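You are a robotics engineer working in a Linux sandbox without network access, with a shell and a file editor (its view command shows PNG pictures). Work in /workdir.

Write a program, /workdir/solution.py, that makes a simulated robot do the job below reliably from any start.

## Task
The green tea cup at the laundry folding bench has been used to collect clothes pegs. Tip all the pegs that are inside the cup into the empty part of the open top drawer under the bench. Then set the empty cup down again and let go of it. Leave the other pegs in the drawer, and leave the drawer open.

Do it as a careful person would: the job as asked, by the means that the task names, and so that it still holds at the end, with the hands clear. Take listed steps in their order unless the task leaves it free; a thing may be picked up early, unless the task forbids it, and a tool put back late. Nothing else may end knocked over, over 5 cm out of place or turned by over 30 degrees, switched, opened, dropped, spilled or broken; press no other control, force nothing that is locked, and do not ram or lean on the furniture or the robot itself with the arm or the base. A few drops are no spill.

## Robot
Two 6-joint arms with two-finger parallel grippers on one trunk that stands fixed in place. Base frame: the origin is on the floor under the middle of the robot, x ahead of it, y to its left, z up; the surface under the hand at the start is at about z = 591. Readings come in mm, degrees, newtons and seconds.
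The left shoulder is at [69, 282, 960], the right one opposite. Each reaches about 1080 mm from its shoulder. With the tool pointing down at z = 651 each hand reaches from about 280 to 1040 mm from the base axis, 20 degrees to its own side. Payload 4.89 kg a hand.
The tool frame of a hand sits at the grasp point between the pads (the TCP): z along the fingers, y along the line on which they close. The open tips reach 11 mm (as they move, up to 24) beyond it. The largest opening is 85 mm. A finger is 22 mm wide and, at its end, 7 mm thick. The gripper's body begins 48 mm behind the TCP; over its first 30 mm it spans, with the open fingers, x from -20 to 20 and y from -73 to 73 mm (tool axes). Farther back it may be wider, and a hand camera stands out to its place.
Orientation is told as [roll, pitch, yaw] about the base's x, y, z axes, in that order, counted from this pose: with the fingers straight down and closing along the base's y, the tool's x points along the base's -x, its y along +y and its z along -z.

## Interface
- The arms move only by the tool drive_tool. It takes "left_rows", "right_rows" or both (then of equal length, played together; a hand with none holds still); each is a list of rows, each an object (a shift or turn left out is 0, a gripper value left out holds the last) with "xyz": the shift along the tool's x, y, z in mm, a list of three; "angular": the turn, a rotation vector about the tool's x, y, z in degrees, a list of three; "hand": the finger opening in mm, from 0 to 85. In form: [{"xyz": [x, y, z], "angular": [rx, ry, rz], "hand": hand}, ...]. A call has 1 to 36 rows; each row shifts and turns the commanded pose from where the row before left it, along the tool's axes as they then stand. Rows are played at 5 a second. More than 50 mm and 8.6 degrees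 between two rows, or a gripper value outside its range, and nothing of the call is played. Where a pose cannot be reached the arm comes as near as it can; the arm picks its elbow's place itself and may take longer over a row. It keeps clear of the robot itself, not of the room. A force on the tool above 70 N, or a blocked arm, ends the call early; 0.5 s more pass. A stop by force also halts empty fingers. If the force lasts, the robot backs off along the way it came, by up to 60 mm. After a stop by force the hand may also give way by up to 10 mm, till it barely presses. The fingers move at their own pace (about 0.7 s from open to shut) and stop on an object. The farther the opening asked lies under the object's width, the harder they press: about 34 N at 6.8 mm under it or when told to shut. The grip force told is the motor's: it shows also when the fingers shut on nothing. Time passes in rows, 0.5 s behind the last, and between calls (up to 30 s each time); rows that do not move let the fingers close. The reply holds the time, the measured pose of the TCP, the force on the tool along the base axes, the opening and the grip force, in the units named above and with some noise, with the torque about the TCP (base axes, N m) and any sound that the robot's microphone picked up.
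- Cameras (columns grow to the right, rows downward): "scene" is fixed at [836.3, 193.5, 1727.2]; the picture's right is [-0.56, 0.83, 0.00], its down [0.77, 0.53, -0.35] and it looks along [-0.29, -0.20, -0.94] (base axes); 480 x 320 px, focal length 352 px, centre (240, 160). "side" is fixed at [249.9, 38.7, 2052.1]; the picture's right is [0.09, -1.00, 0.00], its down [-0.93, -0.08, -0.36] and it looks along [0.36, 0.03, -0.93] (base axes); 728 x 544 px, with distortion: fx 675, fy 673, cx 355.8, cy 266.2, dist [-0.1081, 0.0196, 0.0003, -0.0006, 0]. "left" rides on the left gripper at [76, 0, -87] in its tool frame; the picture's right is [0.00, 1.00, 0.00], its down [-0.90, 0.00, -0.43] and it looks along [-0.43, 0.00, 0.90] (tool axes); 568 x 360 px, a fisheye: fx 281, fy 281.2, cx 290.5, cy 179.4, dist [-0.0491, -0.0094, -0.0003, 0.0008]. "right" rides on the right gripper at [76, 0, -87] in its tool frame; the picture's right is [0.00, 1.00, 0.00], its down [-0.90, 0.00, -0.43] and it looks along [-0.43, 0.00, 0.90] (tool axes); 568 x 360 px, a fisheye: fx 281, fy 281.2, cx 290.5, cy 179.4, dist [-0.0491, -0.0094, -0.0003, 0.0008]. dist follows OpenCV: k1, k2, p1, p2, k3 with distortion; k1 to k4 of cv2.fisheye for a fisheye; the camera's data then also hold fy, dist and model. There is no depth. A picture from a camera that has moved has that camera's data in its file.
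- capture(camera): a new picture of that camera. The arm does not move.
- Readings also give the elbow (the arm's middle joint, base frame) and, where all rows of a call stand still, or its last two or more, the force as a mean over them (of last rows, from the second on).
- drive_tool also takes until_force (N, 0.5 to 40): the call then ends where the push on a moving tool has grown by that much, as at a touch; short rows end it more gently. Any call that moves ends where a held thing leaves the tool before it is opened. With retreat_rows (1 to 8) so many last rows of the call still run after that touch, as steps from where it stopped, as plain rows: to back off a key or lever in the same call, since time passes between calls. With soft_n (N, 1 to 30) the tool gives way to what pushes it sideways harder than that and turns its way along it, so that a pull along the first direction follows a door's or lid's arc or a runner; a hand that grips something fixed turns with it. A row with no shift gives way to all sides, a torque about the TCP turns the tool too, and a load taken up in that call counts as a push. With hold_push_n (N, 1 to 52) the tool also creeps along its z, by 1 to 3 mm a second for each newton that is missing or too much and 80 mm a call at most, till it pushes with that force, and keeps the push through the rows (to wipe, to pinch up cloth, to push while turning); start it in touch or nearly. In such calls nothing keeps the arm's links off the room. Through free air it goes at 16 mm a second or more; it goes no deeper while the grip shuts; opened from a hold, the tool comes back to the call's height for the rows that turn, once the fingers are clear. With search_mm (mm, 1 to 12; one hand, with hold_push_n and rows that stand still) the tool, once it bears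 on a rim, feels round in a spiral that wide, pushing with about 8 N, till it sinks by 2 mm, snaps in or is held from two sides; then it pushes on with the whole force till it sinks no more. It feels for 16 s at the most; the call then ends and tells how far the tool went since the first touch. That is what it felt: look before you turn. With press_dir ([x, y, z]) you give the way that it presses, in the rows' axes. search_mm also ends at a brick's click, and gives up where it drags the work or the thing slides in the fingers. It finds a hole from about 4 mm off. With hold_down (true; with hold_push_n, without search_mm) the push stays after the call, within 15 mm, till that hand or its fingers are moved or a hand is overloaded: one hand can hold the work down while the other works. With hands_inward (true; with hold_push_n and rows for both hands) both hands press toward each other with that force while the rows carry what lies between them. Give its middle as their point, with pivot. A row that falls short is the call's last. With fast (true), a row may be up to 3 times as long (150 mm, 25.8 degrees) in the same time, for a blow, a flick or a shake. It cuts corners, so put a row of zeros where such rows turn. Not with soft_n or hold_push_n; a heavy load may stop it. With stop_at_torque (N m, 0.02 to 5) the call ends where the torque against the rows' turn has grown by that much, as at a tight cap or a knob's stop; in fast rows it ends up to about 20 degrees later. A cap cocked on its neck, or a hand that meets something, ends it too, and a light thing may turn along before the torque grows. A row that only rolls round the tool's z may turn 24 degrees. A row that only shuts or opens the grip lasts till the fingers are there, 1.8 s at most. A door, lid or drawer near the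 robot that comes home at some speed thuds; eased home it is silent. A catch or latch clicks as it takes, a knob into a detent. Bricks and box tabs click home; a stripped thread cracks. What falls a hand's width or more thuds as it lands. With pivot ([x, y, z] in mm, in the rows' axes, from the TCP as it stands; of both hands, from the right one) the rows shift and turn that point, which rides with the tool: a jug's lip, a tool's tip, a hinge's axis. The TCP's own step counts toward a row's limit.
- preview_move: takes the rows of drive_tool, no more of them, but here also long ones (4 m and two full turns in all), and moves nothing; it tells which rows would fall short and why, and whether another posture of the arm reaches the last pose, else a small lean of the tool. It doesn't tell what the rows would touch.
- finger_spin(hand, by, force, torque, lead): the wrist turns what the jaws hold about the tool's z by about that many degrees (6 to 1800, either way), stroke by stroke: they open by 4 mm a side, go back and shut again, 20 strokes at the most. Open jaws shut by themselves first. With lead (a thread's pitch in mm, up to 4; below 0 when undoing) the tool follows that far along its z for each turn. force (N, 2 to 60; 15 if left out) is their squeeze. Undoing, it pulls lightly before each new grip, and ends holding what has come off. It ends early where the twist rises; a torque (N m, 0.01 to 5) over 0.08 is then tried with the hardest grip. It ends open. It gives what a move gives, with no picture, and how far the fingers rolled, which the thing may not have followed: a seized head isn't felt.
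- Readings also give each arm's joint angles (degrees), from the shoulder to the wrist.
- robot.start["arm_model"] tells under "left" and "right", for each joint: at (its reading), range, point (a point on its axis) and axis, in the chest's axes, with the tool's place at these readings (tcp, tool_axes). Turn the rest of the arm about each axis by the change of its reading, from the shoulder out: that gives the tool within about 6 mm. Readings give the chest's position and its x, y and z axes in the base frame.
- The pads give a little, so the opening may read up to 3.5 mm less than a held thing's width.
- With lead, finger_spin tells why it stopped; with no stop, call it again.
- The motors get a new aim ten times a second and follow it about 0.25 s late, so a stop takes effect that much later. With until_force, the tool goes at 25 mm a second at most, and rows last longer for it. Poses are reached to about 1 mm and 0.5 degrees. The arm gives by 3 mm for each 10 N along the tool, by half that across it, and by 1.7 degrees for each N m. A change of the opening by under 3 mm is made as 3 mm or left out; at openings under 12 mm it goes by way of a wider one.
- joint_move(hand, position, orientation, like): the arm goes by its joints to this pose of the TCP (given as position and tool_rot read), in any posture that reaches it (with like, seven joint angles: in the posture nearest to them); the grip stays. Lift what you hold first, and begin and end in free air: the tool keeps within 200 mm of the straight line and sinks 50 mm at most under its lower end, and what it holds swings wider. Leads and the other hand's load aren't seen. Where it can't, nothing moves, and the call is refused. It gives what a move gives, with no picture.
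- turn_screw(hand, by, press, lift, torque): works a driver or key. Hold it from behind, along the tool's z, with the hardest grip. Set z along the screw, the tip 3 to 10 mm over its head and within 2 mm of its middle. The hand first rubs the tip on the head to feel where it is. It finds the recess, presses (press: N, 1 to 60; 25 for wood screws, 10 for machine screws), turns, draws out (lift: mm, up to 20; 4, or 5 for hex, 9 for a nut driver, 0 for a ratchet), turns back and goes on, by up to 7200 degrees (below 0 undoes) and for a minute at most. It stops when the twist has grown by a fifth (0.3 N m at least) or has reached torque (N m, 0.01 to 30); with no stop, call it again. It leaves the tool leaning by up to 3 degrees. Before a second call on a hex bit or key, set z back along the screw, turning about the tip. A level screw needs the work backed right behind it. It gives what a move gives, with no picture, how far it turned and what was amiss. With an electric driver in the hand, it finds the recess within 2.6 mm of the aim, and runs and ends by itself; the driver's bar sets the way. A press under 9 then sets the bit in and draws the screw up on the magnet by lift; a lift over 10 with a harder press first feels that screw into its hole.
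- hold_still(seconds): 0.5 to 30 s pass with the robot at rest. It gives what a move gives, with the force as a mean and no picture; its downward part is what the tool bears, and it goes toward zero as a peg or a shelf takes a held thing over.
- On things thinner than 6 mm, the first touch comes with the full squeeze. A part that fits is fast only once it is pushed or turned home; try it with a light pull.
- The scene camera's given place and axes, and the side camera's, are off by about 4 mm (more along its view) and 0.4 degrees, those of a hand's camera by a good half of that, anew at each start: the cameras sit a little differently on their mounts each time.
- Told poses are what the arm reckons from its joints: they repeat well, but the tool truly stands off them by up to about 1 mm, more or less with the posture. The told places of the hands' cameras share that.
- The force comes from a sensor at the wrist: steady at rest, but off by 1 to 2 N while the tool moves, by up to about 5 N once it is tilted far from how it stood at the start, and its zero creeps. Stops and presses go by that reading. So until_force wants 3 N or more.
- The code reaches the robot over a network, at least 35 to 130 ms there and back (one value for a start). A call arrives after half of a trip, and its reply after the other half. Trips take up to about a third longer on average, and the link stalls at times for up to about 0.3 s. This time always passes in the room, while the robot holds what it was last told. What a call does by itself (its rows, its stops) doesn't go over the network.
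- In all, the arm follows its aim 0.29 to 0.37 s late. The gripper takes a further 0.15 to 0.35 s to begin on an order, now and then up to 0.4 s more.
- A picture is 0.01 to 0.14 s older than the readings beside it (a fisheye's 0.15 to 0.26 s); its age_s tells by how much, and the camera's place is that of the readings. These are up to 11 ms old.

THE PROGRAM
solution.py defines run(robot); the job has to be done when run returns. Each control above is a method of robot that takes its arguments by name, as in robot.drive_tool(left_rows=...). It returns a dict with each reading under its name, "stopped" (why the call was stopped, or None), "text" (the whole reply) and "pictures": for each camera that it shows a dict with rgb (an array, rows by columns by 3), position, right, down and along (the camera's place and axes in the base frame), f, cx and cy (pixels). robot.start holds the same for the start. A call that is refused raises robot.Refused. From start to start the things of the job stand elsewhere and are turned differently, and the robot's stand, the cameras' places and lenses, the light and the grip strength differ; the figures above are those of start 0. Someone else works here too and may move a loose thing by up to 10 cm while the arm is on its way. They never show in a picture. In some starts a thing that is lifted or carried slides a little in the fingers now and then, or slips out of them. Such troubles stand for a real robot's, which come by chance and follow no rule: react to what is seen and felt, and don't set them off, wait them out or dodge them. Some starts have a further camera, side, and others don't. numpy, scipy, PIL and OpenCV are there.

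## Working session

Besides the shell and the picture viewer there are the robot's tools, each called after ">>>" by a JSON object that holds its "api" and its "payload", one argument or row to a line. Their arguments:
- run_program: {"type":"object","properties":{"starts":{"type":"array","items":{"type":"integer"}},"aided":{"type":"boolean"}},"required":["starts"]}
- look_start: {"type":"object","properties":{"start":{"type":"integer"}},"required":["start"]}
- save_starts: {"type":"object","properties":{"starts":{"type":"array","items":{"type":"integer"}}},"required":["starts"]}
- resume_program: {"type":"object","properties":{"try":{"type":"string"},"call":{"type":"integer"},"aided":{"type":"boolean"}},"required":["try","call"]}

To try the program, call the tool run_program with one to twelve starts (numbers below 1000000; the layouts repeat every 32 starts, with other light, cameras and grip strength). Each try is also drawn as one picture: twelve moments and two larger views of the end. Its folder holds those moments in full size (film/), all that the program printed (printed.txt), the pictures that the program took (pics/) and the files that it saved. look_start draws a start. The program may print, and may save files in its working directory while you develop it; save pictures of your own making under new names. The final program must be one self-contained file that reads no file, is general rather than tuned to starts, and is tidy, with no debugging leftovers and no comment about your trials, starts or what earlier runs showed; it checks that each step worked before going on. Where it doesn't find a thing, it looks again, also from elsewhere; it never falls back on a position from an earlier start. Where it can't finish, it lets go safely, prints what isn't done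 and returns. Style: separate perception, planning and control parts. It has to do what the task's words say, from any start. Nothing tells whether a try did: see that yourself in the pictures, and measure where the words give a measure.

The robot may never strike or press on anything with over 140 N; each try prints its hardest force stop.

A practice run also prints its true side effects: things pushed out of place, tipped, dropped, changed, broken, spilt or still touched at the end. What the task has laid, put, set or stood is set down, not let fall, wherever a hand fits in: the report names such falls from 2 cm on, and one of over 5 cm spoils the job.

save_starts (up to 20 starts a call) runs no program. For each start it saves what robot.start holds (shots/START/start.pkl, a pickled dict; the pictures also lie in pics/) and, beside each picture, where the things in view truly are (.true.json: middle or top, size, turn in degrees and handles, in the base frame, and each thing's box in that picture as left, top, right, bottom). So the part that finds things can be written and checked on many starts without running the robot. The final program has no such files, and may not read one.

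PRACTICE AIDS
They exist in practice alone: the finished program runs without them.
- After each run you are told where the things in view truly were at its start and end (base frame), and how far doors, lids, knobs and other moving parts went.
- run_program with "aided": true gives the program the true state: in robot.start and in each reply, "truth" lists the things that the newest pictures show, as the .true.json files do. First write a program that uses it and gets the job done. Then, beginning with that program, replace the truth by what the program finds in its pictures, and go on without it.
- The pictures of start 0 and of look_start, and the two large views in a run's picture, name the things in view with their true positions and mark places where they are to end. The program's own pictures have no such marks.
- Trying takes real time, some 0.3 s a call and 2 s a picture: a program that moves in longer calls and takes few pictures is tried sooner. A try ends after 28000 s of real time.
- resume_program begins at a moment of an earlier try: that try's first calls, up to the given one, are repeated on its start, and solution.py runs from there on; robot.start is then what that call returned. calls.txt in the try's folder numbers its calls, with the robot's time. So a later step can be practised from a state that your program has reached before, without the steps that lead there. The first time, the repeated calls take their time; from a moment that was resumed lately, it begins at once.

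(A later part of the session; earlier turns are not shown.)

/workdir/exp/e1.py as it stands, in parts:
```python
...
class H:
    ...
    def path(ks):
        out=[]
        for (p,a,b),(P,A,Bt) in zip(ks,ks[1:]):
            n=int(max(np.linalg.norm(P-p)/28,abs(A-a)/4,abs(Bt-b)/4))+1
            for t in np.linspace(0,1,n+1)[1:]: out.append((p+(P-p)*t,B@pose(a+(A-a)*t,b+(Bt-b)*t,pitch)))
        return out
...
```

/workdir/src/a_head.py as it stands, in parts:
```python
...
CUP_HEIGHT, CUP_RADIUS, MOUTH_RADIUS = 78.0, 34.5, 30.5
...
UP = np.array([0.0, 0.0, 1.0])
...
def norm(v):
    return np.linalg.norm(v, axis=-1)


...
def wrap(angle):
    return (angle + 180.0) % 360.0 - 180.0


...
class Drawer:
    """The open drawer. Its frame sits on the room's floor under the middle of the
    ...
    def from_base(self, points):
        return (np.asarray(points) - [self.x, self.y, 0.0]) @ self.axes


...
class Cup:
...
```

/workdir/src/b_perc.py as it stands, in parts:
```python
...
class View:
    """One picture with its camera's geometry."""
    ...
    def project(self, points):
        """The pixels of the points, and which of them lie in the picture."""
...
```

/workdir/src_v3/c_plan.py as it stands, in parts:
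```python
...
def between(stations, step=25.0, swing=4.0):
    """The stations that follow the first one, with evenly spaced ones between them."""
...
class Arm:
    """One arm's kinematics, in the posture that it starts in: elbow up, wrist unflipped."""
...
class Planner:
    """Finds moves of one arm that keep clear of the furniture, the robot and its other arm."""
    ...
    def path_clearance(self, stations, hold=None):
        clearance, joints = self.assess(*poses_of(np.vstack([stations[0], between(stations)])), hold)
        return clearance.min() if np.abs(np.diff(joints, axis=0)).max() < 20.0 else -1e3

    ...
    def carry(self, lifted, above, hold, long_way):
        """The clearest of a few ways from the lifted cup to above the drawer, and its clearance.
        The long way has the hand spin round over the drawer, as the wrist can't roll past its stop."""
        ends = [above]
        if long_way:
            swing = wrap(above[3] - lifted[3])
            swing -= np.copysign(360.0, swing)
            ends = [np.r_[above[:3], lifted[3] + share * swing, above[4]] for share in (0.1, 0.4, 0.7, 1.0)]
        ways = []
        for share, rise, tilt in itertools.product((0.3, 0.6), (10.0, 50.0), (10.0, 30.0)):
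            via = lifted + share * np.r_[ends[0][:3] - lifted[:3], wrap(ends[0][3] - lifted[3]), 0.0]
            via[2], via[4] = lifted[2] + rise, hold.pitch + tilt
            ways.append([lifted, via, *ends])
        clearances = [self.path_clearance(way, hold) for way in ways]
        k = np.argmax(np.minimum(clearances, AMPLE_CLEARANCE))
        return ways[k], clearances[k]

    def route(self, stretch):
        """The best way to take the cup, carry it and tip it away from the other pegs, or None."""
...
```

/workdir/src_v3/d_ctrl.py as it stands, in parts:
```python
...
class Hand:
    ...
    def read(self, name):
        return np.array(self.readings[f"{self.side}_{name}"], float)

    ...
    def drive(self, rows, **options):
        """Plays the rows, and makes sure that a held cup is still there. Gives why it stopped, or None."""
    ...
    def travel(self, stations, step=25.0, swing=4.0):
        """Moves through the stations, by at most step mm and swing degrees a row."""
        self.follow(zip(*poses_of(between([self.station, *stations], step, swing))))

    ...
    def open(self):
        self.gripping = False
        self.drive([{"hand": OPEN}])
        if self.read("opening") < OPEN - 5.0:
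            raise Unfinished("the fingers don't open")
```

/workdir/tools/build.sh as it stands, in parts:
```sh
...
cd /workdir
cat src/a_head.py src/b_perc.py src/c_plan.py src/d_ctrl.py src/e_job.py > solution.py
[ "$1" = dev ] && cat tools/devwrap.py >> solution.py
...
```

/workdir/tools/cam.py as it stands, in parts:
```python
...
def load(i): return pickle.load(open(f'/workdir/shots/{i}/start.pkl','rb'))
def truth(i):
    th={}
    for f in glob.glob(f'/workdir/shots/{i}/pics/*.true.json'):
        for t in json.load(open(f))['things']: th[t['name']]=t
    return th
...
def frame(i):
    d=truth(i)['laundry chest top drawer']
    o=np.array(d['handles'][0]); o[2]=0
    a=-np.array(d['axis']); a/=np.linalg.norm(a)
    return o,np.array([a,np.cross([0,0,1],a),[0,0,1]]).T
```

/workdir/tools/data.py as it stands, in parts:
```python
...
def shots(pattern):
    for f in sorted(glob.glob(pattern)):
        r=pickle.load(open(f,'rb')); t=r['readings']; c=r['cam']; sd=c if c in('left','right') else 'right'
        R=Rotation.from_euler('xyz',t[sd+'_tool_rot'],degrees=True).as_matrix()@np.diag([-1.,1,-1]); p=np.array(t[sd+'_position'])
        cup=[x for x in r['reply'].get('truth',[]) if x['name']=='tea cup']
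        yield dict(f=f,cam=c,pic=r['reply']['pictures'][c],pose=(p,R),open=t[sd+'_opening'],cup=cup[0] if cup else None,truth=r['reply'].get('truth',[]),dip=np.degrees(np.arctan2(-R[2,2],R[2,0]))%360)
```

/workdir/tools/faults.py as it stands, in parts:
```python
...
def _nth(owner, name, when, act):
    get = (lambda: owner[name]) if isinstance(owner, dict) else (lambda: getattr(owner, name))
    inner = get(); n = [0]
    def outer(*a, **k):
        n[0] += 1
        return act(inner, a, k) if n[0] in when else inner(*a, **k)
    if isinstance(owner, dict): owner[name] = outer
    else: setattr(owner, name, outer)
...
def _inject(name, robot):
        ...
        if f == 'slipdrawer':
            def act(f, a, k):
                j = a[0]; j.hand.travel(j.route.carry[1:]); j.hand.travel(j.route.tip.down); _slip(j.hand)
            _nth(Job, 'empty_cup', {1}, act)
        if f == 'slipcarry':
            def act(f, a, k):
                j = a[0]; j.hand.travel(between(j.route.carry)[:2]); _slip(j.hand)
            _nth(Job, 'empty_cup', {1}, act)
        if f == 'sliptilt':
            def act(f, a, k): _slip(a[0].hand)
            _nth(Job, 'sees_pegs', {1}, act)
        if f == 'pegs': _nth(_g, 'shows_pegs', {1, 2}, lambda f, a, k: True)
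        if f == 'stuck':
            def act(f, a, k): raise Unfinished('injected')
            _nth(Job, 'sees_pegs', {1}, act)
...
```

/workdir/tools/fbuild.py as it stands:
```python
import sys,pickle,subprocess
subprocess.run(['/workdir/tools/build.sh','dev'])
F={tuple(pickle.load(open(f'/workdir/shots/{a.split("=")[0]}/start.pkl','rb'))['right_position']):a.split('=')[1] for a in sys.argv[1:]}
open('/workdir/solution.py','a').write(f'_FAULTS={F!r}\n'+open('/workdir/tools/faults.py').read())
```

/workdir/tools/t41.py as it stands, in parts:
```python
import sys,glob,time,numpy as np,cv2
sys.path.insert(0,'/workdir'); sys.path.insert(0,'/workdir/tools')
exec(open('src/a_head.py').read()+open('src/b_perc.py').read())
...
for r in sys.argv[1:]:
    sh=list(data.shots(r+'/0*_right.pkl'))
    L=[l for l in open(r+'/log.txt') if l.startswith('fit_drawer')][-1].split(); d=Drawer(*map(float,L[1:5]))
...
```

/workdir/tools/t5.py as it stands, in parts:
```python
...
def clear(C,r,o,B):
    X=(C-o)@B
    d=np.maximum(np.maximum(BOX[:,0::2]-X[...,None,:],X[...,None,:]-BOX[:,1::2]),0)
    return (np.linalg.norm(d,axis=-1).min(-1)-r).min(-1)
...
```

View /workdir/v/lying.png

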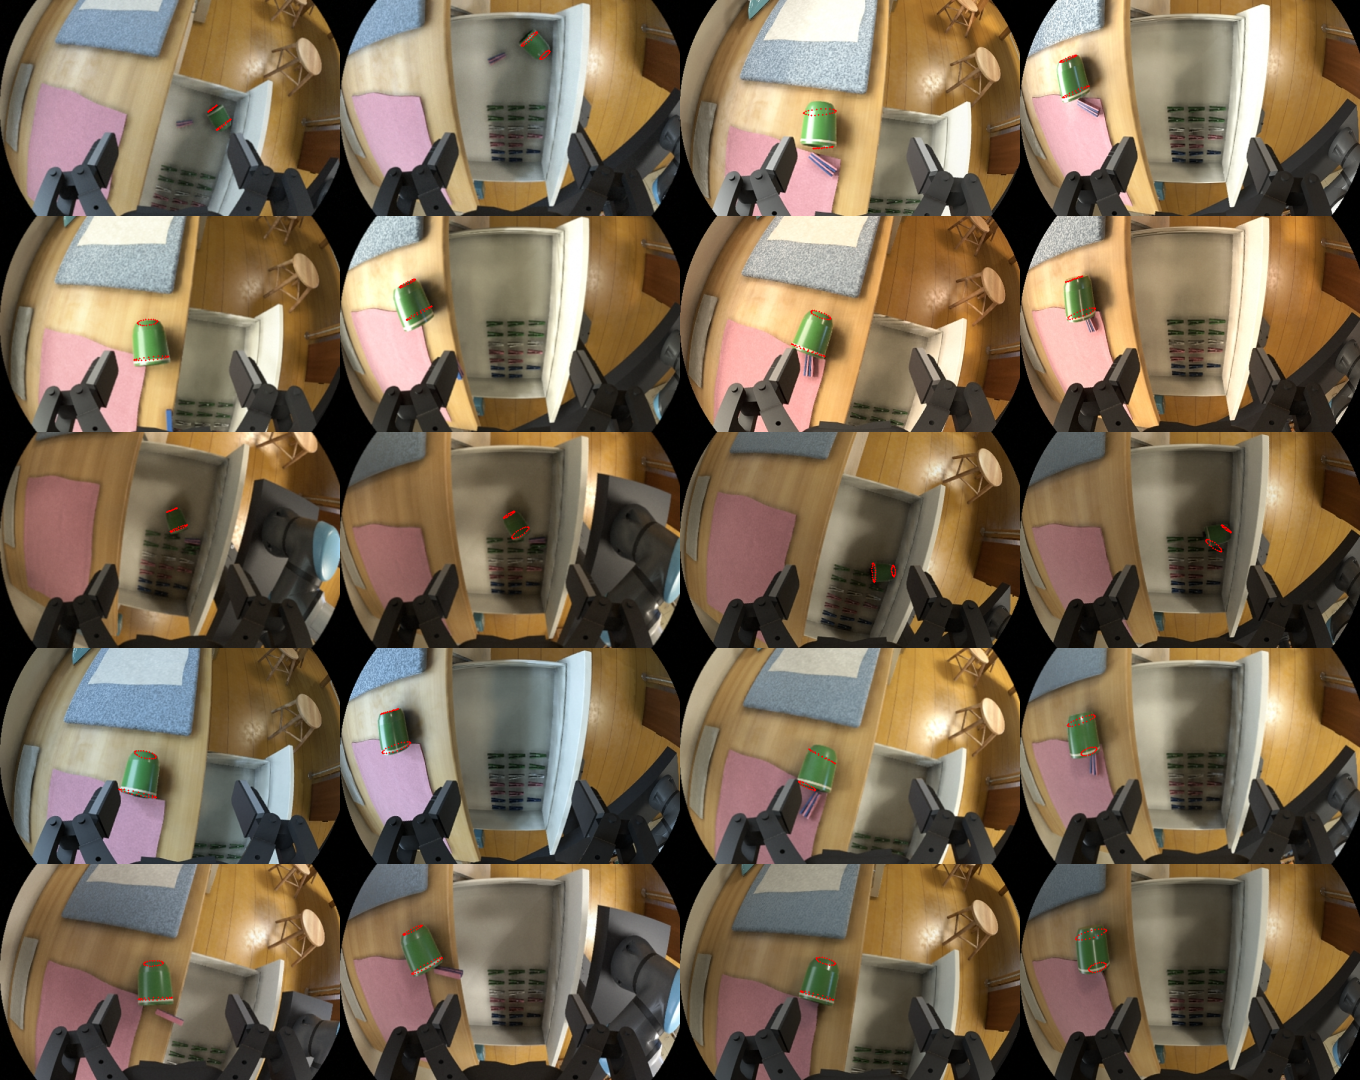

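```bash
cd /workdir && python3 - <<'EOF'
def sub(f,a,b):
    s=open(f).read(); assert s.count(a)==1,(f,a,s.count(a)); open(f,'w').write(s.replace(a,b))
sub('src/c_plan.py','''        """The clearest of a few ways from the lifted cup to above the drawer, and its clearance.
        The long way has the hand spin round over the drawer, as the wrist can't roll past its stop."""''',
'''        """A way from the lifted cup to above the drawer, and its clearance. Up to the bench's edge
        the cup stays as low and upright as is clear. The long way has the hand spin round over
        the drawer, as the wrist can't roll past its stop."""''')
sub('src/c_plan.py','''        ways = []
        for share, rise, tilt in itertools.product((0.3, 0.6), (10.0, 50.0), (10.0, 30.0)):
            via = lifted + share * np.r_[ends[0][:3] - lifted[:3], wrap(ends[0][3] - lifted[3]), 0.0]
            via[2], via[4] = lifted[2] + rise, hold.pitch + tilt
            ways.append([lifted, via, *ends])
''','''        first, last = self.drawer.from_base([lifted[:3], above[:3]])[:, 0] - self.drawer.gap - CUP_RADIUS
        shift = max(first, 0.0) / (max(first, 0.0) - last) * (above - lifted)[:2]
        ways = [[lifted, np.r_[lifted[:2] + shift, lifted[2] + rise, heading, hold.pitch + tilt], *ends]
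                for rise in (0.0, 50.0) for tilt in (0.0, 6.0, 12.0, 20.0, 30.0)
                for heading in (lifted[3] + 0.5 * wrap(ends[0][3] - lifted[3]), lifted[3])]
''')
EOF
tools/build.sh; cat > tools/t42.py <<'EOF'
import sys,time,os,pickle; sys.path.insert(0,'tools'); sys.path.insert(0,'/workdir')
from cam import load,truth,frame
exec(open('src/a_head.py').read()+open('src/b_perc.py').read()+open('src/c_plan.py').read())
np.set_printoptions(precision=0,suppress=True,linewidth=200)
out=[]
for i in map(int,sys.argv[1:]):
    s=load(i); o,B=frame(i); p=o+28*B[:,0]; d=Drawer(p[0],p[1],np.degrees(np.arctan2(B[1,0],B[0,0])),274.)
    cup=Cup(np.array(truth(i)['tea cup']['centre'])-39*UP,UP)
    P=Planner(Arm(s,'right'),Arm(s,'left'),d,cup); t=time.time(); r=P.route((-272,5)); t=time.time()-t
    out.append('%d: p%.0f h%s tilt %.0f rise %.0f cl %.0f rows %d+%d %.1fs'%(i,r.hold.pitch,np.array([c[3] for c in r.carry]),r.carry[1][4]-r.hold.pitch,r.carry[1][2]-r.carry[0][2],P.path_clearance(r.carry,r.hold),len(between(r.carry[:2])),len(between(r.carry[1:])),t))
print('\n'.join(out))
EOF
(OMP_NUM_THREADS=1 python3 tools/t42.py $(seq 0 15) > /tmp/a.txt & OMP_NUM_THREADS=1 python3 tools/t42.py $(seq 16 31) > /tmp/b.txt; wait); paste /tmp/a.txt /tmp/b.txt
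```

```text
1174 solution.py
0: p24 h[-16. -26. -35.] tilt 0 rise 0 cl 36 rows 6+16 1.7s	16: p24 h[-18. -26. -35.] tilt 0 rise 0 cl 36 rows 5+16 1.7s
1: p28 h[-28. -32. -35.] tilt 0 rise 0 cl 36 rows 9+16 1.7s	17: p20 h[-60. -60. -80.] tilt 0 rise 0 cl 36 rows 4+17 1.8s
2: p24 h[-16. -26. -35.] tilt 0 rise 0 cl 36 rows 5+16 1.7s	18: p24 h[-20. -28. -35.] tilt 0 rise 0 cl 36 rows 6+16 1.6s
3: p24 h[-24. -30. -35.] tilt 0 rise 0 cl 35 rows 5+16 1.6s	19: p20 h[-24. -30. -35.] tilt 0 rise 0 cl 36 rows 3+16 1.5s
4: p28 h[-26. -30. -35.] tilt 0 rise 0 cl 36 rows 9+16 1.5s	20: p28 h[ -8. -26. -45.] tilt 0 rise 0 cl 36 rows 7+17 1.5s
5: p24 h[-26. -30. -35.] tilt 0 rise 0 cl 35 rows 5+16 1.4s	21: p20 h[-22. -28. -35.] tilt 0 rise 0 cl 36 rows 3+16 1.4s
6: p28 h[-68. -68. -80.] tilt 0 rise 0 cl 35 rows 9+16 1.5s	22: p28 h[-30. -32. -35.] tilt 0 rise 0 cl 36 rows 8+16 1.4s
7: p20 h[-20. -28. -35.] tilt 0 rise 0 cl 36 rows 4+16 1.4s	23: p20 h[-18. -18. -35.] tilt 0 rise 0 cl 36 rows 4+17 1.4s
8: p24 h[-24. -24. -35.] tilt 0 rise 0 cl 36 rows 5+16 1.3s	24: p24 h[-26. -30. -35.] tilt 0 rise 0 cl 36 rows 5+16 1.4s
9: p28 h[ -8. -26. -45.] tilt 0 rise 0 cl 36 rows 7+17 1.3s	25: p24 h[-64. -64. -90.] tilt 0 rise 0 cl 36 rows 5+17 1.3s
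10: p20 h[-22. -22. -35.] tilt 0 rise 0 cl 36 rows 4+16 1.3s	26: p28 h[-28. -32. -35.] tilt 0 rise 0 cl 36 rows 9+16 1.4s
11: p28 h[-28. -28. -45.] tilt 0 rise 0 cl 36 rows 7+17 1.3s	27: p28 h[-32. -32. -45.] tilt 0 rise 0 cl 36 rows 7+16 1.3s
12: p20 h[-24. -30. -35.] tilt 0 rise 0 cl 36 rows 3+16 1.3s	28: p24 h[ 46.  60.  74. 158. 241. 325.] tilt 0 rise 0 cl 36 rows 9+79 1.5s
13: p28 h[-16. -30. -45.] tilt 0 rise 0 cl 36 rows 8+16 1.3s	29: p24 h[-14. -24. -35.] tilt 0 rise 0 cl 36 rows 6+16 1.3s
14: p28 h[ -6. -26. -45.] tilt 0 rise 0 cl 36 rows 9+17 1.4s	30: p28 h[-32. -32. -45.] tilt 0 rise 0 cl 36 rows 6+16 1.4s
15: p28 h[-22. -22. -45.] tilt 0 rise 0 cl 34 rows 8+17 1.4s	31: p24 h[-28. -32. -35.] tilt 0 rise 0 cl 36 rows 4+16 1.4s
```

```bash
cd /workdir && python3 - <<'EOF'
def sub(f,a,b):
    s=open(f).read(); assert s.count(a)==1,(f,a,s.count(a)); open(f,'w').write(s.replace(a,b))
sub('src/c_plan.py','''        ways = [[lifted, np.r_[lifted[:2] + shift, lifted[2] + rise, heading, hold.pitch + tilt], *ends]
                for rise in (0.0, 50.0) for tilt in (0.0, 6.0, 12.0, 20.0, 30.0)
                for heading in (lifted[3] + 0.5 * wrap(ends[0][3] - lifted[3]), lifted[3])]
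''','''        ways = [[lifted, lifted + [*shift, rise, 0.0, tilt], *ends]
                for rise in (0.0, 50.0) for tilt in (0.0, 6.0, 12.0, 20.0, 30.0)]
''')
sub('tools/faults.py',"""        if f == 'sliptilt':""","""        if f.startswith('drop'):
            def act(f, a, k, share=float(f[4:])):
                j = a[0]; h = j.hand; drive = h.drive
                n = int(round(share * len(between(j.route.carry[:2]))))
                def dropping(rows, **o):
                    rows[max(n - 2, 0)]['hand'] = 85.0
                    h.drive = drive
                    return drive(rows[:n + 2], **o)
                h.drive = dropping
                h.travel(j.route.carry[1:])
            _nth(Job, 'empty_cup', {1}, act)
        if f == 'sliptilt':""")
EOF
(OMP_NUM_THREADS=1 python3 tools/t42.py $(seq 0 15) > /tmp/a.txt & OMP_NUM_THREADS=1 python3 tools/t42.py $(seq 16 31) > /tmp/b.txt; wait); cat /tmp/a.txt /tmp/b.txt | awk '{for(i=1;i<=NF;i++) if($i=="tilt") printf "%s%s/%s/%s ", $1,$(i+1),$(i+3),$(i+5)}'; echo; python3 tools/fbuild.py 1=drop0.3 4=drop0.55 6=drop0.8 13=drop1.0 22=drop0.7 8=drop0.6 11=drop0.85 17=drop1.0
```

```text
0:0/0/36 1:0/0/36 2:0/0/36 3:0/0/36 4:0/0/36 5:0/0/36 6:0/0/35 7:0/0/36 8:0/0/36 9:0/0/36 10:0/0/36 11:0/0/36 12:0/0/36 13:0/0/36 14:0/0/36 15:0/0/34 16:0/0/36 17:0/0/36 18:0/0/36 19:0/0/36 20:0/0/36 21:0/0/36 22:0/0/36 23:0/0/36 24:0/0/36 25:0/0/36 26:0/0/36 27:0/0/36 28:0/0/36 29:0/0/36 30:0/0/36 31:0/0/36 
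1225 solution.py
```

>>> {"api": "run_program", "payload": {
  "starts": [1,4,6,8,11,13,17,22],
  "aided": true
}}

```text
start 1: the program ran to its end; ended at 93 s after 41 calls; force stops 0; side effects: none; picture: runs/022_start1/film.png
truly, at the start (base frame, mm): tea cup middle [990.0, -69.0, 911.0], turned 61.0 degrees; laundry chest top drawer middle [535.0, -45.0, 644.0], slid to 300.0 (shut 0.0, open 420.0); clothes peg middle [987.0, -70.0, 908.0], turned 113.0 degrees; clothes peg middle [989.0, -75.0, 908.0], turned 113.0 degrees; hand towel middle [729.0, 233.0, 853.0], its own corners [[705.0, 490.0, 854.0], [483.0, 287.0, 853.0], [751.0, -14.0, 854.0], [974.0, 190.0, 854.0]], 100% lying open
truly, at the end (base frame, mm): tea cup middle [939.0, -75.0, 911.0], turned 78.0 degrees; laundry chest top drawer middle [535.0, -45.0, 644.0], slid to 300.0 (shut 0.0, open 420.0); clothes peg middle [624.0, -158.0, 596.0], turned 145.0 degrees; clothes peg middle [625.0, -159.0, 593.0], turned 145.0 degrees; hand towel middle [729.0, 233.0, 853.0], its own corners [[705.0, 490.0, 854.0], [483.0, 287.0, 853.0], [751.0, -14.0, 854.0], [974.0, 190.0, 854.0]], 100% lying open; clothes peg jaw middle [624.0, -157.0, 605.0], turned to 5.4 degrees (shut 0.0, open 17.0)
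truly, parts that move: laundry chest top drawer slides from 0 (shut) to 420 (open) mm: 300 at the start, 300 to 300 on the way, 300 at the end; clothes peg jaw turns from 0 (shut) to 17 (open) degrees: 5.6 at the start, 5.4 to 5.6 on the way, 5.4 at the end; clothes peg jaw turns from 0 (shut) to 17 (open) degrees: 5.6 at the start, 5.6 to 5.6 on the way, 5.6 at the end; clothes peg jaw turns from 0 (shut) to 17 (open) degrees: 5.7 at the start, 5.7 to 5.7 on the way, 5.7 at the end; iron heat dial turns from 0 (shut) to 270 (open) degrees: 0 at the start, 0 to 0 on the way, 0 at the end; clothes peg jaw turns from 0 (shut) to 17 (open) degrees: 5.7 at the start, 5.7 to 5.7 on the way, 5.7 at the end; clothes peg jaw turns from 0 (shut) to 17 (open) degrees: 5.6 at the start, 5.6 to 5.6 on the way, 5.6 at the end; clothes peg jaw turns from 0 (shut) to 17 (open) degrees: 5.7 at the start, 5.7 to 5.7 on the way, 5.7 at the end
FAULT drop0.3
Done: the pegs are in the drawer and the empty cup stands on the bench.
grip grip 28/45 27/44 27/44 empty 35/40 empty 39/39 92.8

start 4: the program ran to its end; ended at 68 s after 23 calls; force stops 0; side effects: yunomi tipped; picture: runs/022_start4/film.png
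truly, at the start (base frame, mm): tea cup middle [990.0, -55.0, 911.0], turned -4.0 degrees; laundry chest top drawer middle [535.0, -45.0, 644.0], slid to 300.0 (shut 0.0, open 420.0); hand towel middle [729.0, 233.0, 853.0], its own corners [[705.0, 490.0, 854.0], [483.0, 287.0, 853.0], [751.0, -14.0, 854.0], [974.0, 190.0, 854.0]], 100% lying open
truly, at the end (base frame, mm): tea cup middle [823.0, -17.0, 881.0], turned 48.0 degrees; laundry chest top drawer middle [535.0, -45.0, 644.0], slid to 300.0 (shut 0.0, open 420.0); clothes peg middle [810.0, -7.0, 859.0], turned 44.0 degrees; clothes peg middle [807.0, -9.0, 859.0], turned 45.0 degrees; clothes peg jaw middle [813.0, -3.0, 859.0], turned to 5.7 degrees (shut 0.0, open 17.0); clothes peg jaw middle [816.0, 0.0, 859.0], turned to 5.5 degrees (shut 0.0, open 17.0); hand towel middle [729.0, 233.0, 853.0], its own corners [[705.0, 490.0, 854.0], [483.0, 287.0, 853.0], [751.0, -14.0, 854.0], [974.0, 190.0, 854.0]], 100% lying open; clothes peg jaw middle [561.0, 0.0, 596.0], turned to -0.0 degrees (shut 0.0, open 17.0); clothes peg middle [553.0, 6.0, 596.0], turned -42.0 degrees; clothes peg jaw middle [529.0, 31.0, 596.0], turned to -0.0 degrees (shut 0.0, open 17.0); clothes peg middle [523.0, 38.0, 596.0], turned -48.0 degrees; clothes peg jaw middle [500.0, 60.0, 596.0], turned to -0.0 degrees (shut 0.0, open 17.0); clothes peg jaw middle [508.0, -53.0, 596.0], turned to -0.0 degrees (shut 0.0, open 17.0); clothes peg middle [500.0, -47.0, 596.0], turned -41.0 degrees; clothes peg middle [493.0, 67.0, 596.0], turned -47.0 degrees; clothes peg jaw middle [478.0, -24.0, 596.0], turned to -0.0 degrees (shut 0.0, open 17.0)
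truly, parts that move: laundry chest top drawer slides from 0 (shut) to 420 (open) mm: 300 at the start, 300 to 300 on the way, 300 at the end; clothes peg jaw turns from 0 (shut) to 17 (open) degrees: 5.7 at the start, 5.7 to 5.7 on the way, 5.7 at the end; clothes peg jaw turns from 0 (shut) to 17 (open) degrees: 5.7 at the start, 5.7 to 5.7 on the way, 5.7 at the end; clothes peg jaw turns from 0 (shut) to 17 (open) degrees: 5.6 at the start, 5.6 to 5.6 on the way, 5.6 at the end; iron heat dial turns from 0 (shut) to 270 (open) degrees: 0 at the start, 0 to 0 on the way, 0 at the end; clothes peg jaw turns from 0 (shut) to 17 (open) degrees: 5.7 at the start, 5.7 to 5.7 on the way, 5.7 at the end; clothes peg jaw turns from 0 (shut) to 17 (open) degrees: 5.6 at the start, 5.6 to 5.6 on the way, 5.6 at the end; clothes peg jaw turns from 0 (shut) to 17 (open) degrees: 5.7 at the start, 5.7 to 5.7 on the way, 5.7 at the end
FAULT drop0.55
Not done: the cup doesn't stand upright. The pegs may still be in the cup. It wasn't seen standing at the end.
grip 67.5

start 6: the program ran to its end; ended at 32 s after 13 calls; force stops 0; side effects: yunomi tipped; picture: runs/022_start6/film.png
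truly, at the start (base frame, mm): tea cup middle [704.0, -650.0, 911.0], turned -27.0 degrees; laundry chest top drawer middle [396.0, -310.0, 644.0], slid to 300.0 (shut 0.0, open 420.0); clothes peg middle [704.0, -658.0, 907.0], turned 7.0 degrees; clothes peg middle [700.0, -659.0, 907.0], turned 6.0 degrees; clothes peg jaw middle [709.0, -658.0, 908.0], turned to 5.7 degrees (shut 0.0, open 17.0)
truly, at the end (base frame, mm): tea cup middle [560.0, -488.0, 881.0], turned 7.0 degrees; laundry chest top drawer middle [396.0, -310.0, 644.0], slid to 300.0 (shut 0.0, open 420.0); clothes peg middle [551.0, -462.0, 859.0], turned 9.0 degrees; clothes peg middle [547.0, -462.0, 859.0], turned 10.0 degrees; clothes peg jaw middle [555.0, -460.0, 859.0], turned to 5.7 degrees (shut 0.0, open 17.0); clothes peg jaw middle [559.0, -460.0, 859.0], turned to 5.6 degrees (shut 0.0, open 17.0); hand towel middle [730.0, -251.0, 853.0], its own corners [[895.0, -51.0, 854.0], [594.0, -38.0, 853.0], [572.0, -441.0, 854.0], [873.0, -454.0, 854.0]], 100% lying open; handkerchief middle [709.0, -828.0, 873.0], its own corners [[850.0, -958.0, 873.0], [839.0, -698.0, 874.0], [577.0, -704.0, 873.0], [587.0, -964.0, 874.0]], 100% lying open; ironing pad middle [710.0, -830.0, 861.0], turned 90.0 degrees
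truly, parts that move: laundry chest top drawer slides from 0 (shut) to 420 (open) mm: 300 at the start, 300 to 300 on the way, 300 at the end; clothes peg jaw turns from 0 (shut) to 17 (open) degrees: 5.7 at the start, 5.7 to 5.7 on the way, 5.7 at the end; clothes peg jaw turns from 0 (shut) to 17 (open) degrees: 5.7 at the start, 5.7 to 5.7 on the way, 5.7 at the end; clothes peg jaw turns from 0 (shut) to 17 (open) degrees: 5.6 at the start, 5.6 to 5.6 on the way, 5.6 at the end; iron heat dial turns from 0 (shut) to 270 (open) degrees: 0 at the start, 0 to 0 on the way, 0 at the end; clothes peg jaw turns from 0 (shut) to 17 (open) degrees: 5.6 at the start, 5.6 to 5.6 on the way, 5.6 at the end; clothes peg jaw turns from 0 (shut) to 17 (open) degrees: 5.7 at the start, 5.7 to 5.7 on the way, 5.7 at the end; clothes peg jaw turns from 0 (shut) to 17 (open) degrees: 5.6 at the start, 5.6 to 5.6 on the way, 5.6 at the end
FAULT drop0.8
Not done: the arm fell short of a pose. The pegs may still be in the cup. It wasn't seen standing at the end.
grip 32.0

start 8: the program ran to its end; ended at 36 s after 17 calls; force stops 0; side effects: yunomi tipped; picture: runs/022_start8/film.png
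truly, at the start (base frame, mm): tea cup middle [914.0, -29.0, 911.0], turned -35.0 degrees; laundry chest top drawer middle [535.0, 25.0, 644.0], slid to 300.0 (shut 0.0, open 420.0); clothes peg middle [910.0, -32.0, 908.0], turned -32.0 degrees; clothes peg middle [906.0, -29.0, 908.0], turned -32.0 degrees; hand towel middle [729.0, 303.0, 853.0], its own corners [[705.0, 561.0, 854.0], [483.0, 358.0, 853.0], [751.0, 57.0, 854.0], [974.0, 261.0, 854.0]], 100% lying open
truly, at the end (base frame, mm): tea cup middle [786.0, 21.0, 881.0], turned -127.0 degrees; laundry chest top drawer middle [535.0, 25.0, 644.0], slid to 300.0 (shut 0.0, open 420.0); clothes peg middle [722.0, 54.0, 856.0], turned -10.0 degrees; clothes peg middle [721.0, 54.0, 852.0], turned -10.0 degrees; clothes peg jaw middle [722.0, 54.0, 865.0], turned to 5.5 degrees (shut 0.0, open 17.0); clothes peg jaw middle [722.0, 54.0, 861.0], turned to 5.7 degrees (shut 0.0, open 17.0); hand towel middle [729.0, 303.0, 853.0], its own corners [[705.0, 561.0, 854.0], [483.0, 358.0, 853.0], [751.0, 58.0, 854.0], [974.0, 261.0, 854.0]], 100% lying open
truly, parts that move: laundry chest top drawer slides from 0 (shut) to 420 (open) mm: 300 at the start, 300 to 300 on the way, 300 at the end; clothes peg jaw turns from 0 (shut) to 17 (open) degrees: 5.8 at the start, 5.8 to 5.8 on the way, 5.8 at the end; clothes peg jaw turns from 0 (shut) to 17 (open) degrees: 5.7 at the start, 5.7 to 5.7 on the way, 5.7 at the end; clothes peg jaw turns from 0 (shut) to 17 (open) degrees: 5.7 at the start, 5.7 to 5.7 on the way, 5.7 at the end; clothes peg jaw turns from 0 (shut) to 17 (open) degrees: 5.6 at the start, 5.6 to 5.6 on the way, 5.6 at the end; clothes peg jaw turns from 0 (shut) to 17 (open) degrees: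 5.7 at the start, 5.7 to 5.7 on the way, 5.7 at the end; clothes peg jaw turns from 0 (shut) to 17 (open) degrees: 5.6 at the start, 5.6 to 5.6 on the way, 5.6 at the end; clothes peg jaw turns from 0 (shut) to 17 (open) degrees: 5.5 at the start, 5.5 to 5.5 on the way, 5.5 at the end
FAULT drop0.6
Not done: there is no clear way for the arm. The pegs may still be in the cup. It wasn't seen standing at the end.
grip 35.3

start 11: the program ran to its end; ended at 33 s after 14 calls; force stops 0; side effects: yunomi tipped; picture: runs/022_start11/film.png
truly, at the start (base frame, mm): tea cup middle [955.0, -11.0, 911.0], turned 93.0 degrees; laundry chest top drawer middle [535.0, 25.0, 644.0], slid to 300.0 (shut 0.0, open 420.0); clothes peg middle [960.0, -12.0, 908.0], turned 111.0 degrees; clothes peg middle [962.0, -16.0, 908.0], turned 111.0 degrees; hand towel middle [729.0, 303.0, 853.0], its own corners [[705.0, 561.0, 854.0], [483.0, 358.0, 853.0], [751.0, 57.0, 854.0], [974.0, 261.0, 854.0]], 100% lying open
truly, at the end (base frame, mm): tea cup middle [832.0, 46.0, 881.0], turned 44.0 degrees; laundry chest top drawer middle [535.0, 25.0, 644.0], slid to 300.0 (shut 0.0, open 420.0); clothes peg middle [819.0, 61.0, 859.0], turned 34.0 degrees; clothes peg middle [816.0, 59.0, 859.0], turned 35.0 degrees; clothes peg jaw middle [823.0, 64.0, 859.0], turned to 5.7 degrees (shut 0.0, open 17.0); clothes peg jaw middle [826.0, 66.0, 859.0], turned to 5.5 degrees (shut 0.0, open 17.0); hand towel middle [729.0, 303.0, 853.0], its own corners [[705.0, 561.0, 854.0], [483.0, 358.0, 853.0], [751.0, 57.0, 854.0], [974.0, 261.0, 854.0]], 100% lying open; handkerchief middle [1122.0, -120.0, 873.0], its own corners [[1313.0, -112.0, 873.0],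 [1122.0, 64.0, 874.0], [941.0, -126.0, 873.0], [1132.0, -303.0, 874.0]], 100% lying open
truly, parts that move: laundry chest top drawer slides from 0 (shut) to 420 (open) mm: 300 at the start, 300 to 300 on the way, 300 at the end; clothes peg jaw turns from 0 (shut) to 17 (open) degrees: 5.7 at the start, 5.7 to 5.7 on the way, 5.7 at the end; clothes peg jaw turns from 0 (shut) to 17 (open) degrees: 5.8 at the start, 5.7 to 5.8 on the way, 5.7 at the end; clothes peg jaw turns from 0 (shut) to 17 (open) degrees: 5.6 at the start, 5.6 to 5.6 on the way, 5.6 at the end; clothes peg jaw turns from 0 (shut) to 17 (open) degrees: 5.7 at the start, 5.7 to 5.7 on the way, 5.7 at the end; clothes peg jaw turns from 0 (shut) to 17 (open) degrees: 5.6 at the start, 5.6 to 5.6 on the way, 5.6 at the end; clothes peg jaw turns from 0 (shut) to 17 (open) degrees: 5.7 at the start, 5.7 to 5.7 on the way, 5.7 at the end; clothes peg jaw turns from 0 (shut) to 17 (open) degrees: 5.5 at the start, 5.5 to 5.5 on the way, 5.5 at the end
FAULT drop0.85
Not done: the arm fell short of a pose. The pegs may still be in the cup. It wasn't seen standing at the end.
grip 32.7

start 13: the program ran to its end; ended at 35 s after 15 calls; force stops 0; side effects: yunomi tipped; picture: runs/022_start13/film.png
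truly, at the start (base frame, mm): tea cup middle [1008.0, -47.0, 911.0], turned 10.0 degrees; laundry chest top drawer middle [570.0, -10.0, 644.0], slid to 300.0 (shut 0.0, open 420.0); clothes peg middle [1013.0, -53.0, 907.0], turned 41.0 degrees; clothes peg middle [1009.0, -56.0, 907.0], turned 39.0 degrees; hand towel middle [764.0, 268.0, 853.0], its own corners [[740.0, 526.0, 854.0], [518.0, 322.0, 853.0], [787.0, 22.0, 854.0], [1009.0, 225.0, 854.0]], 100% lying open
truly, at the end (base frame, mm): tea cup middle [818.0, -7.0, 881.0], turned -77.0 degrees; laundry chest top drawer middle [570.0, -10.0, 644.0], slid to 300.0 (shut 0.0, open 420.0); clothes peg middle [810.0, -12.0, 860.0], turned 109.0 degrees; clothes peg middle [811.0, -15.0, 859.0], turned 110.0 degrees; clothes peg jaw middle [807.0, -3.0, 860.0], turned to 5.6 degrees (shut 0.0, open 17.0); clothes peg jaw middle [808.0, -7.0, 859.0], turned to 5.7 degrees (shut 0.0, open 17.0); hand towel middle [764.0, 268.0, 853.0], its own corners [[740.0, 526.0, 854.0], [518.0, 322.0, 853.0], [787.0, 22.0, 854.0], [1009.0, 225.0, 854.0]], 100% lying open
truly, parts that move: laundry chest top drawer slides from 0 (shut) to 420 (open) mm: 300 at the start, 300 to 300 on the way, 300 at the end; clothes peg jaw turns from 0 (shut) to 17 (open) degrees: 5.7 at the start, 5.7 to 5.7 on the way, 5.7 at the end; clothes peg jaw turns from 0 (shut) to 17 (open) degrees: 5.6 at the start, 5.6 to 5.6 on the way, 5.6 at the end; iron heat dial turns from 0 (shut) to 270 (open) degrees: 0 at the start, 0 to 0 on the way, 0 at the end; clothes peg jaw turns from 0 (shut) to 17 (open) degrees: 5.7 at the start, 5.7 to 5.7 on the way, 5.7 at the end; clothes peg jaw turns from 0 (shut) to 17 (open) degrees: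 5.6 at the start, 5.6 to 5.6 on the way, 5.6 at the end; clothes peg jaw turns from 0 (shut) to 17 (open) degrees: 5.7 at the start, 5.7 to 5.7 on the way, 5.7 at the end; clothes peg jaw turns from 0 (shut) to 17 (open) degrees: 5.6 at the start, 5.6 to 5.6 on the way, 5.6 at the end
FAULT drop1.0
Not done: there is no clear way for the arm. The pegs may still be in the cup. It wasn't seen standing at the end.
grip 34.5

start 17: the program ran to its end; ended at 34 s after 15 calls; force stops 0; side effects: yunomi tipped; picture: runs/022_start17/film.png
truly, at the start (base frame, mm): tea cup middle [597.0, -618.0, 911.0], turned -81.0 degrees; laundry chest top drawer middle [396.0, -310.0, 644.0], slid to 300.0 (shut 0.0, open 420.0); clothes peg middle [588.0, -610.0, 908.0], turned -66.0 degrees; clothes peg middle [586.0, -606.0, 907.0], turned -66.0 degrees; clothes peg jaw middle [590.0, -613.0, 910.0], turned to 5.9 degrees (shut 0.0, open 17.0); clothes peg jaw middle [592.0, -618.0, 911.0], turned to 5.8 degrees (shut 0.0, open 17.0)
truly, at the end (base frame, mm): tea cup middle [542.0, -504.0, 881.0], turned -159.0 degrees; laundry chest top drawer middle [396.0, -310.0, 644.0], slid to 300.0 (shut 0.0, open 420.0); clothes peg middle [533.0, -472.0, 859.0], turned 11.0 degrees; clothes peg middle [529.0, -473.0, 859.0], turned 12.0 degrees; clothes peg jaw middle [538.0, -471.0, 859.0], turned to 5.7 degrees (shut 0.0, open 17.0); clothes peg jaw middle [542.0, -470.0, 859.0], turned to 5.5 degrees (shut 0.0, open 17.0); hand towel middle [730.0, -251.0, 853.0], its own corners [[895.0, -51.0, 854.0], [594.0, -38.0, 853.0], [572.0, -441.0, 854.0], [873.0, -454.0, 854.0]], 100% lying open
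truly, parts that move: laundry chest top drawer slides from 0 (shut) to 420 (open) mm: 300 at the start, 300 to 300 on the way, 300 at the end; clothes peg jaw turns from 0 (shut) to 17 (open) degrees: 5.9 at the start, 5.9 to 5.9 on the way, 5.9 at the end; clothes peg jaw turns from 0 (shut) to 17 (open) degrees: 5.8 at the start, 5.8 to 5.8 on the way, 5.8 at the end; clothes peg jaw turns from 0 (shut) to 17 (open) degrees: 5.8 at the start, 5.8 to 5.8 on the way, 5.8 at the end; clothes peg jaw turns from 0 (shut) to 17 (open) degrees: 5.9 at the start, 5.9 to 5.9 on the way, 5.9 at the end; clothes peg jaw turns from 0 (shut) to 17 (open) degrees: 5.8 at the start, 5.8 to 5.8 on the way, 5.8 at the end; clothes peg jaw turns from 0 (shut) to 17 (open) degrees: 5.9 at the start, 5.9 to 5.9 on the way, 5.9 at the end; clothes peg jaw turns from 0 (shut) to 17 (open) degrees: 5.7 at the start, 5.7 to 5.7 on the way, 5.7 at the end
FAULT drop1.0
Not done: there is no clear way for the arm. The pegs may still be in the cup. It wasn't seen standing at the end.
grip 34.2

start 22: the program ran to its end; ended at 32 s after 14 calls; force stops 0; side effects: none; picture: runs/022_start22/film.png
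truly, at the start (base frame, mm): tea cup middle [967.0, -54.0, 911.0], turned -11.0 degrees; laundry chest top drawer middle [535.0, -45.0, 644.0], slid to 300.0 (shut 0.0, open 420.0); clothes peg middle [977.0, -56.0, 908.0], turned 71.0 degrees; clothes peg middle [975.0, -61.0, 908.0], turned 71.0 degrees; hand towel middle [729.0, 233.0, 853.0], its own corners [[705.0, 490.0, 854.0], [483.0, 287.0, 853.0], [751.0, -14.0, 854.0], [974.0, 190.0, 854.0]], 100% lying open
truly, at the end (base frame, mm): tea cup middle [847.0, -65.0, 889.0], turned -11.0 degrees; laundry chest top drawer middle [535.0, -45.0, 644.0], slid to 300.0 (shut 0.0, open 420.0); clothes peg middle [851.0, -76.0, 886.0], turned 62.0 degrees; clothes peg middle [849.0, -80.0, 885.0], turned 62.0 degrees; clothes peg jaw middle [853.0, -72.0, 888.0], turned to 5.7 degrees (shut 0.0, open 17.0); clothes peg jaw middle [855.0, -68.0, 889.0], turned to 5.5 degrees (shut 0.0, open 17.0); hand towel middle [729.0, 233.0, 853.0], its own corners [[705.0, 490.0, 854.0], [483.0, 287.0, 853.0], [751.0, -14.0, 854.0], [974.0, 190.0, 854.0]], 100% lying open
truly, parts that move: laundry chest top drawer slides from 0 (shut) to 420 (open) mm: 300 at the start, 300 to 300 on the way, 300 at the end; clothes peg jaw turns from 0 (shut) to 17 (open) degrees: 5.7 at the start, 5.7 to 5.7 on the way, 5.7 at the end; clothes peg jaw turns from 0 (shut) to 17 (open) degrees: 5.6 at the start, 5.6 to 5.6 on the way, 5.6 at the end; iron heat dial turns from 0 (shut) to 270 (open) degrees: 0 at the start, 0 to 0 on the way, 0 at the end; clothes peg jaw turns from 0 (shut) to 17 (open) degrees: 5.7 at the start, 5.7 to 5.7 on the way, 5.7 at the end; clothes peg jaw turns from 0 (shut) to 17 (open) degrees: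 5.6 at the start, 5.6 to 5.6 on the way, 5.6 at the end; clothes peg jaw turns from 0 (shut) to 17 (open) degrees: 5.7 at the start, 5.7 to 5.7 on the way, 5.7 at the end; clothes peg jaw turns from 0 (shut) to 17 (open) degrees: 5.6 at the start, 5.6 to 5.6 on the way, 5.6 at the end
FAULT drop0.7
Not done: there is no clear way for the arm. The pegs may still be in the cup. It was seen standing.
grip 32.3
```

```bash
cd /workdir && tools/build.sh && cat > tools/t43.py <<'EOF'
import sys,glob,time,numpy as np,cv2
sys.path.insert(0,'/workdir'); sys.path.insert(0,'/workdir/tools')
exec(open('src/a_head.py').read()+open('src/b_perc.py').read())
import data
tiles=[]
for r in sys.argv[1:]:
    for s in data.shots(r+'/0*_right.pkl'):
        if s['open']>80 and s['cup'] and s['cup']['tilt']>45:
            v=View(s['pic']); true=np.array(s['cup']['centre']); dist=norm(true-v.eye)
            p=v.project(true[None])[0][0]; h=int(60*281/dist)+2
            im=np.pad(s['pic']['rgb'][...,::-1],((100,100),(100,100),(0,0)))[int(p[1])+100-h:int(p[1])+100+h,int(p[0])+100-h:int(p[0])+100+h]
            if im.size==0 or im.shape[0]!=im.shape[1]: continue
            im=cv2.resize(im,(160,160),interpolation=cv2.INTER_CUBIC); cv2.putText(im,'%s %.0f'%(r[14:],dist),(2,12),0,0.4,(0,0,255),1); tiles.append(im)
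tiles=tiles[::2][:27]
while len(tiles)%9: tiles.append(tiles[-1]*0)
cv2.imwrite('v/lying.png',np.vstack([np.hstack(tiles[i:i+9]) for i in range(0,len(tiles),9)]))
EOF
OMP_NUM_THREADS=1 python3 tools/t43.py runs/021_* runs/022_*; tail -5 runs/022_start22/log.txt | cut -c1-220;  tail -3 runs/022_start6/log.txt | cut -c1-260
```

```text
1173 solution.py
  [13] drive_tool t=32.3 11 right [678.6, -21.8, 1035.7] F [0.3, 1.4, 0.4] open 84.7 0.0  
  [14] capture right [([847.0, -65.0, 889.0], 0)]
search_cup [835.7 -60.2 865. ]
fit_cup [851.8 -66.4 847.1] [67.]
route pitch 24.0 grip [850.4 -65.9 893.1 -20.   24. ] carry 3 tip [ 563.2 -127.9  976.8  -34.5   86. ] 7 clear 22
  [11] drive_tool t=29.2 9 right [538.6, -525.8, 948.7] F [-0.9, -1.6, -0.2] open 85.1 0.2  
  [12] drive_tool t=30.1 1 right [538.6, -525.8, 948.9] F [-0.9, -1.3, -0.1] open 85.1 0.1  
  [13] drive_tool t=32.0 11 right [518.9, -471.0, 1008.1] F [-0.8, -1.3, -0.6] open 85.1 0.1  ["right hand out of reach, approached as far as the arm can: row 6 (row 6: the arm would meet the robot's body; short by 6.0 mm and 0.0 degrees)"]
```

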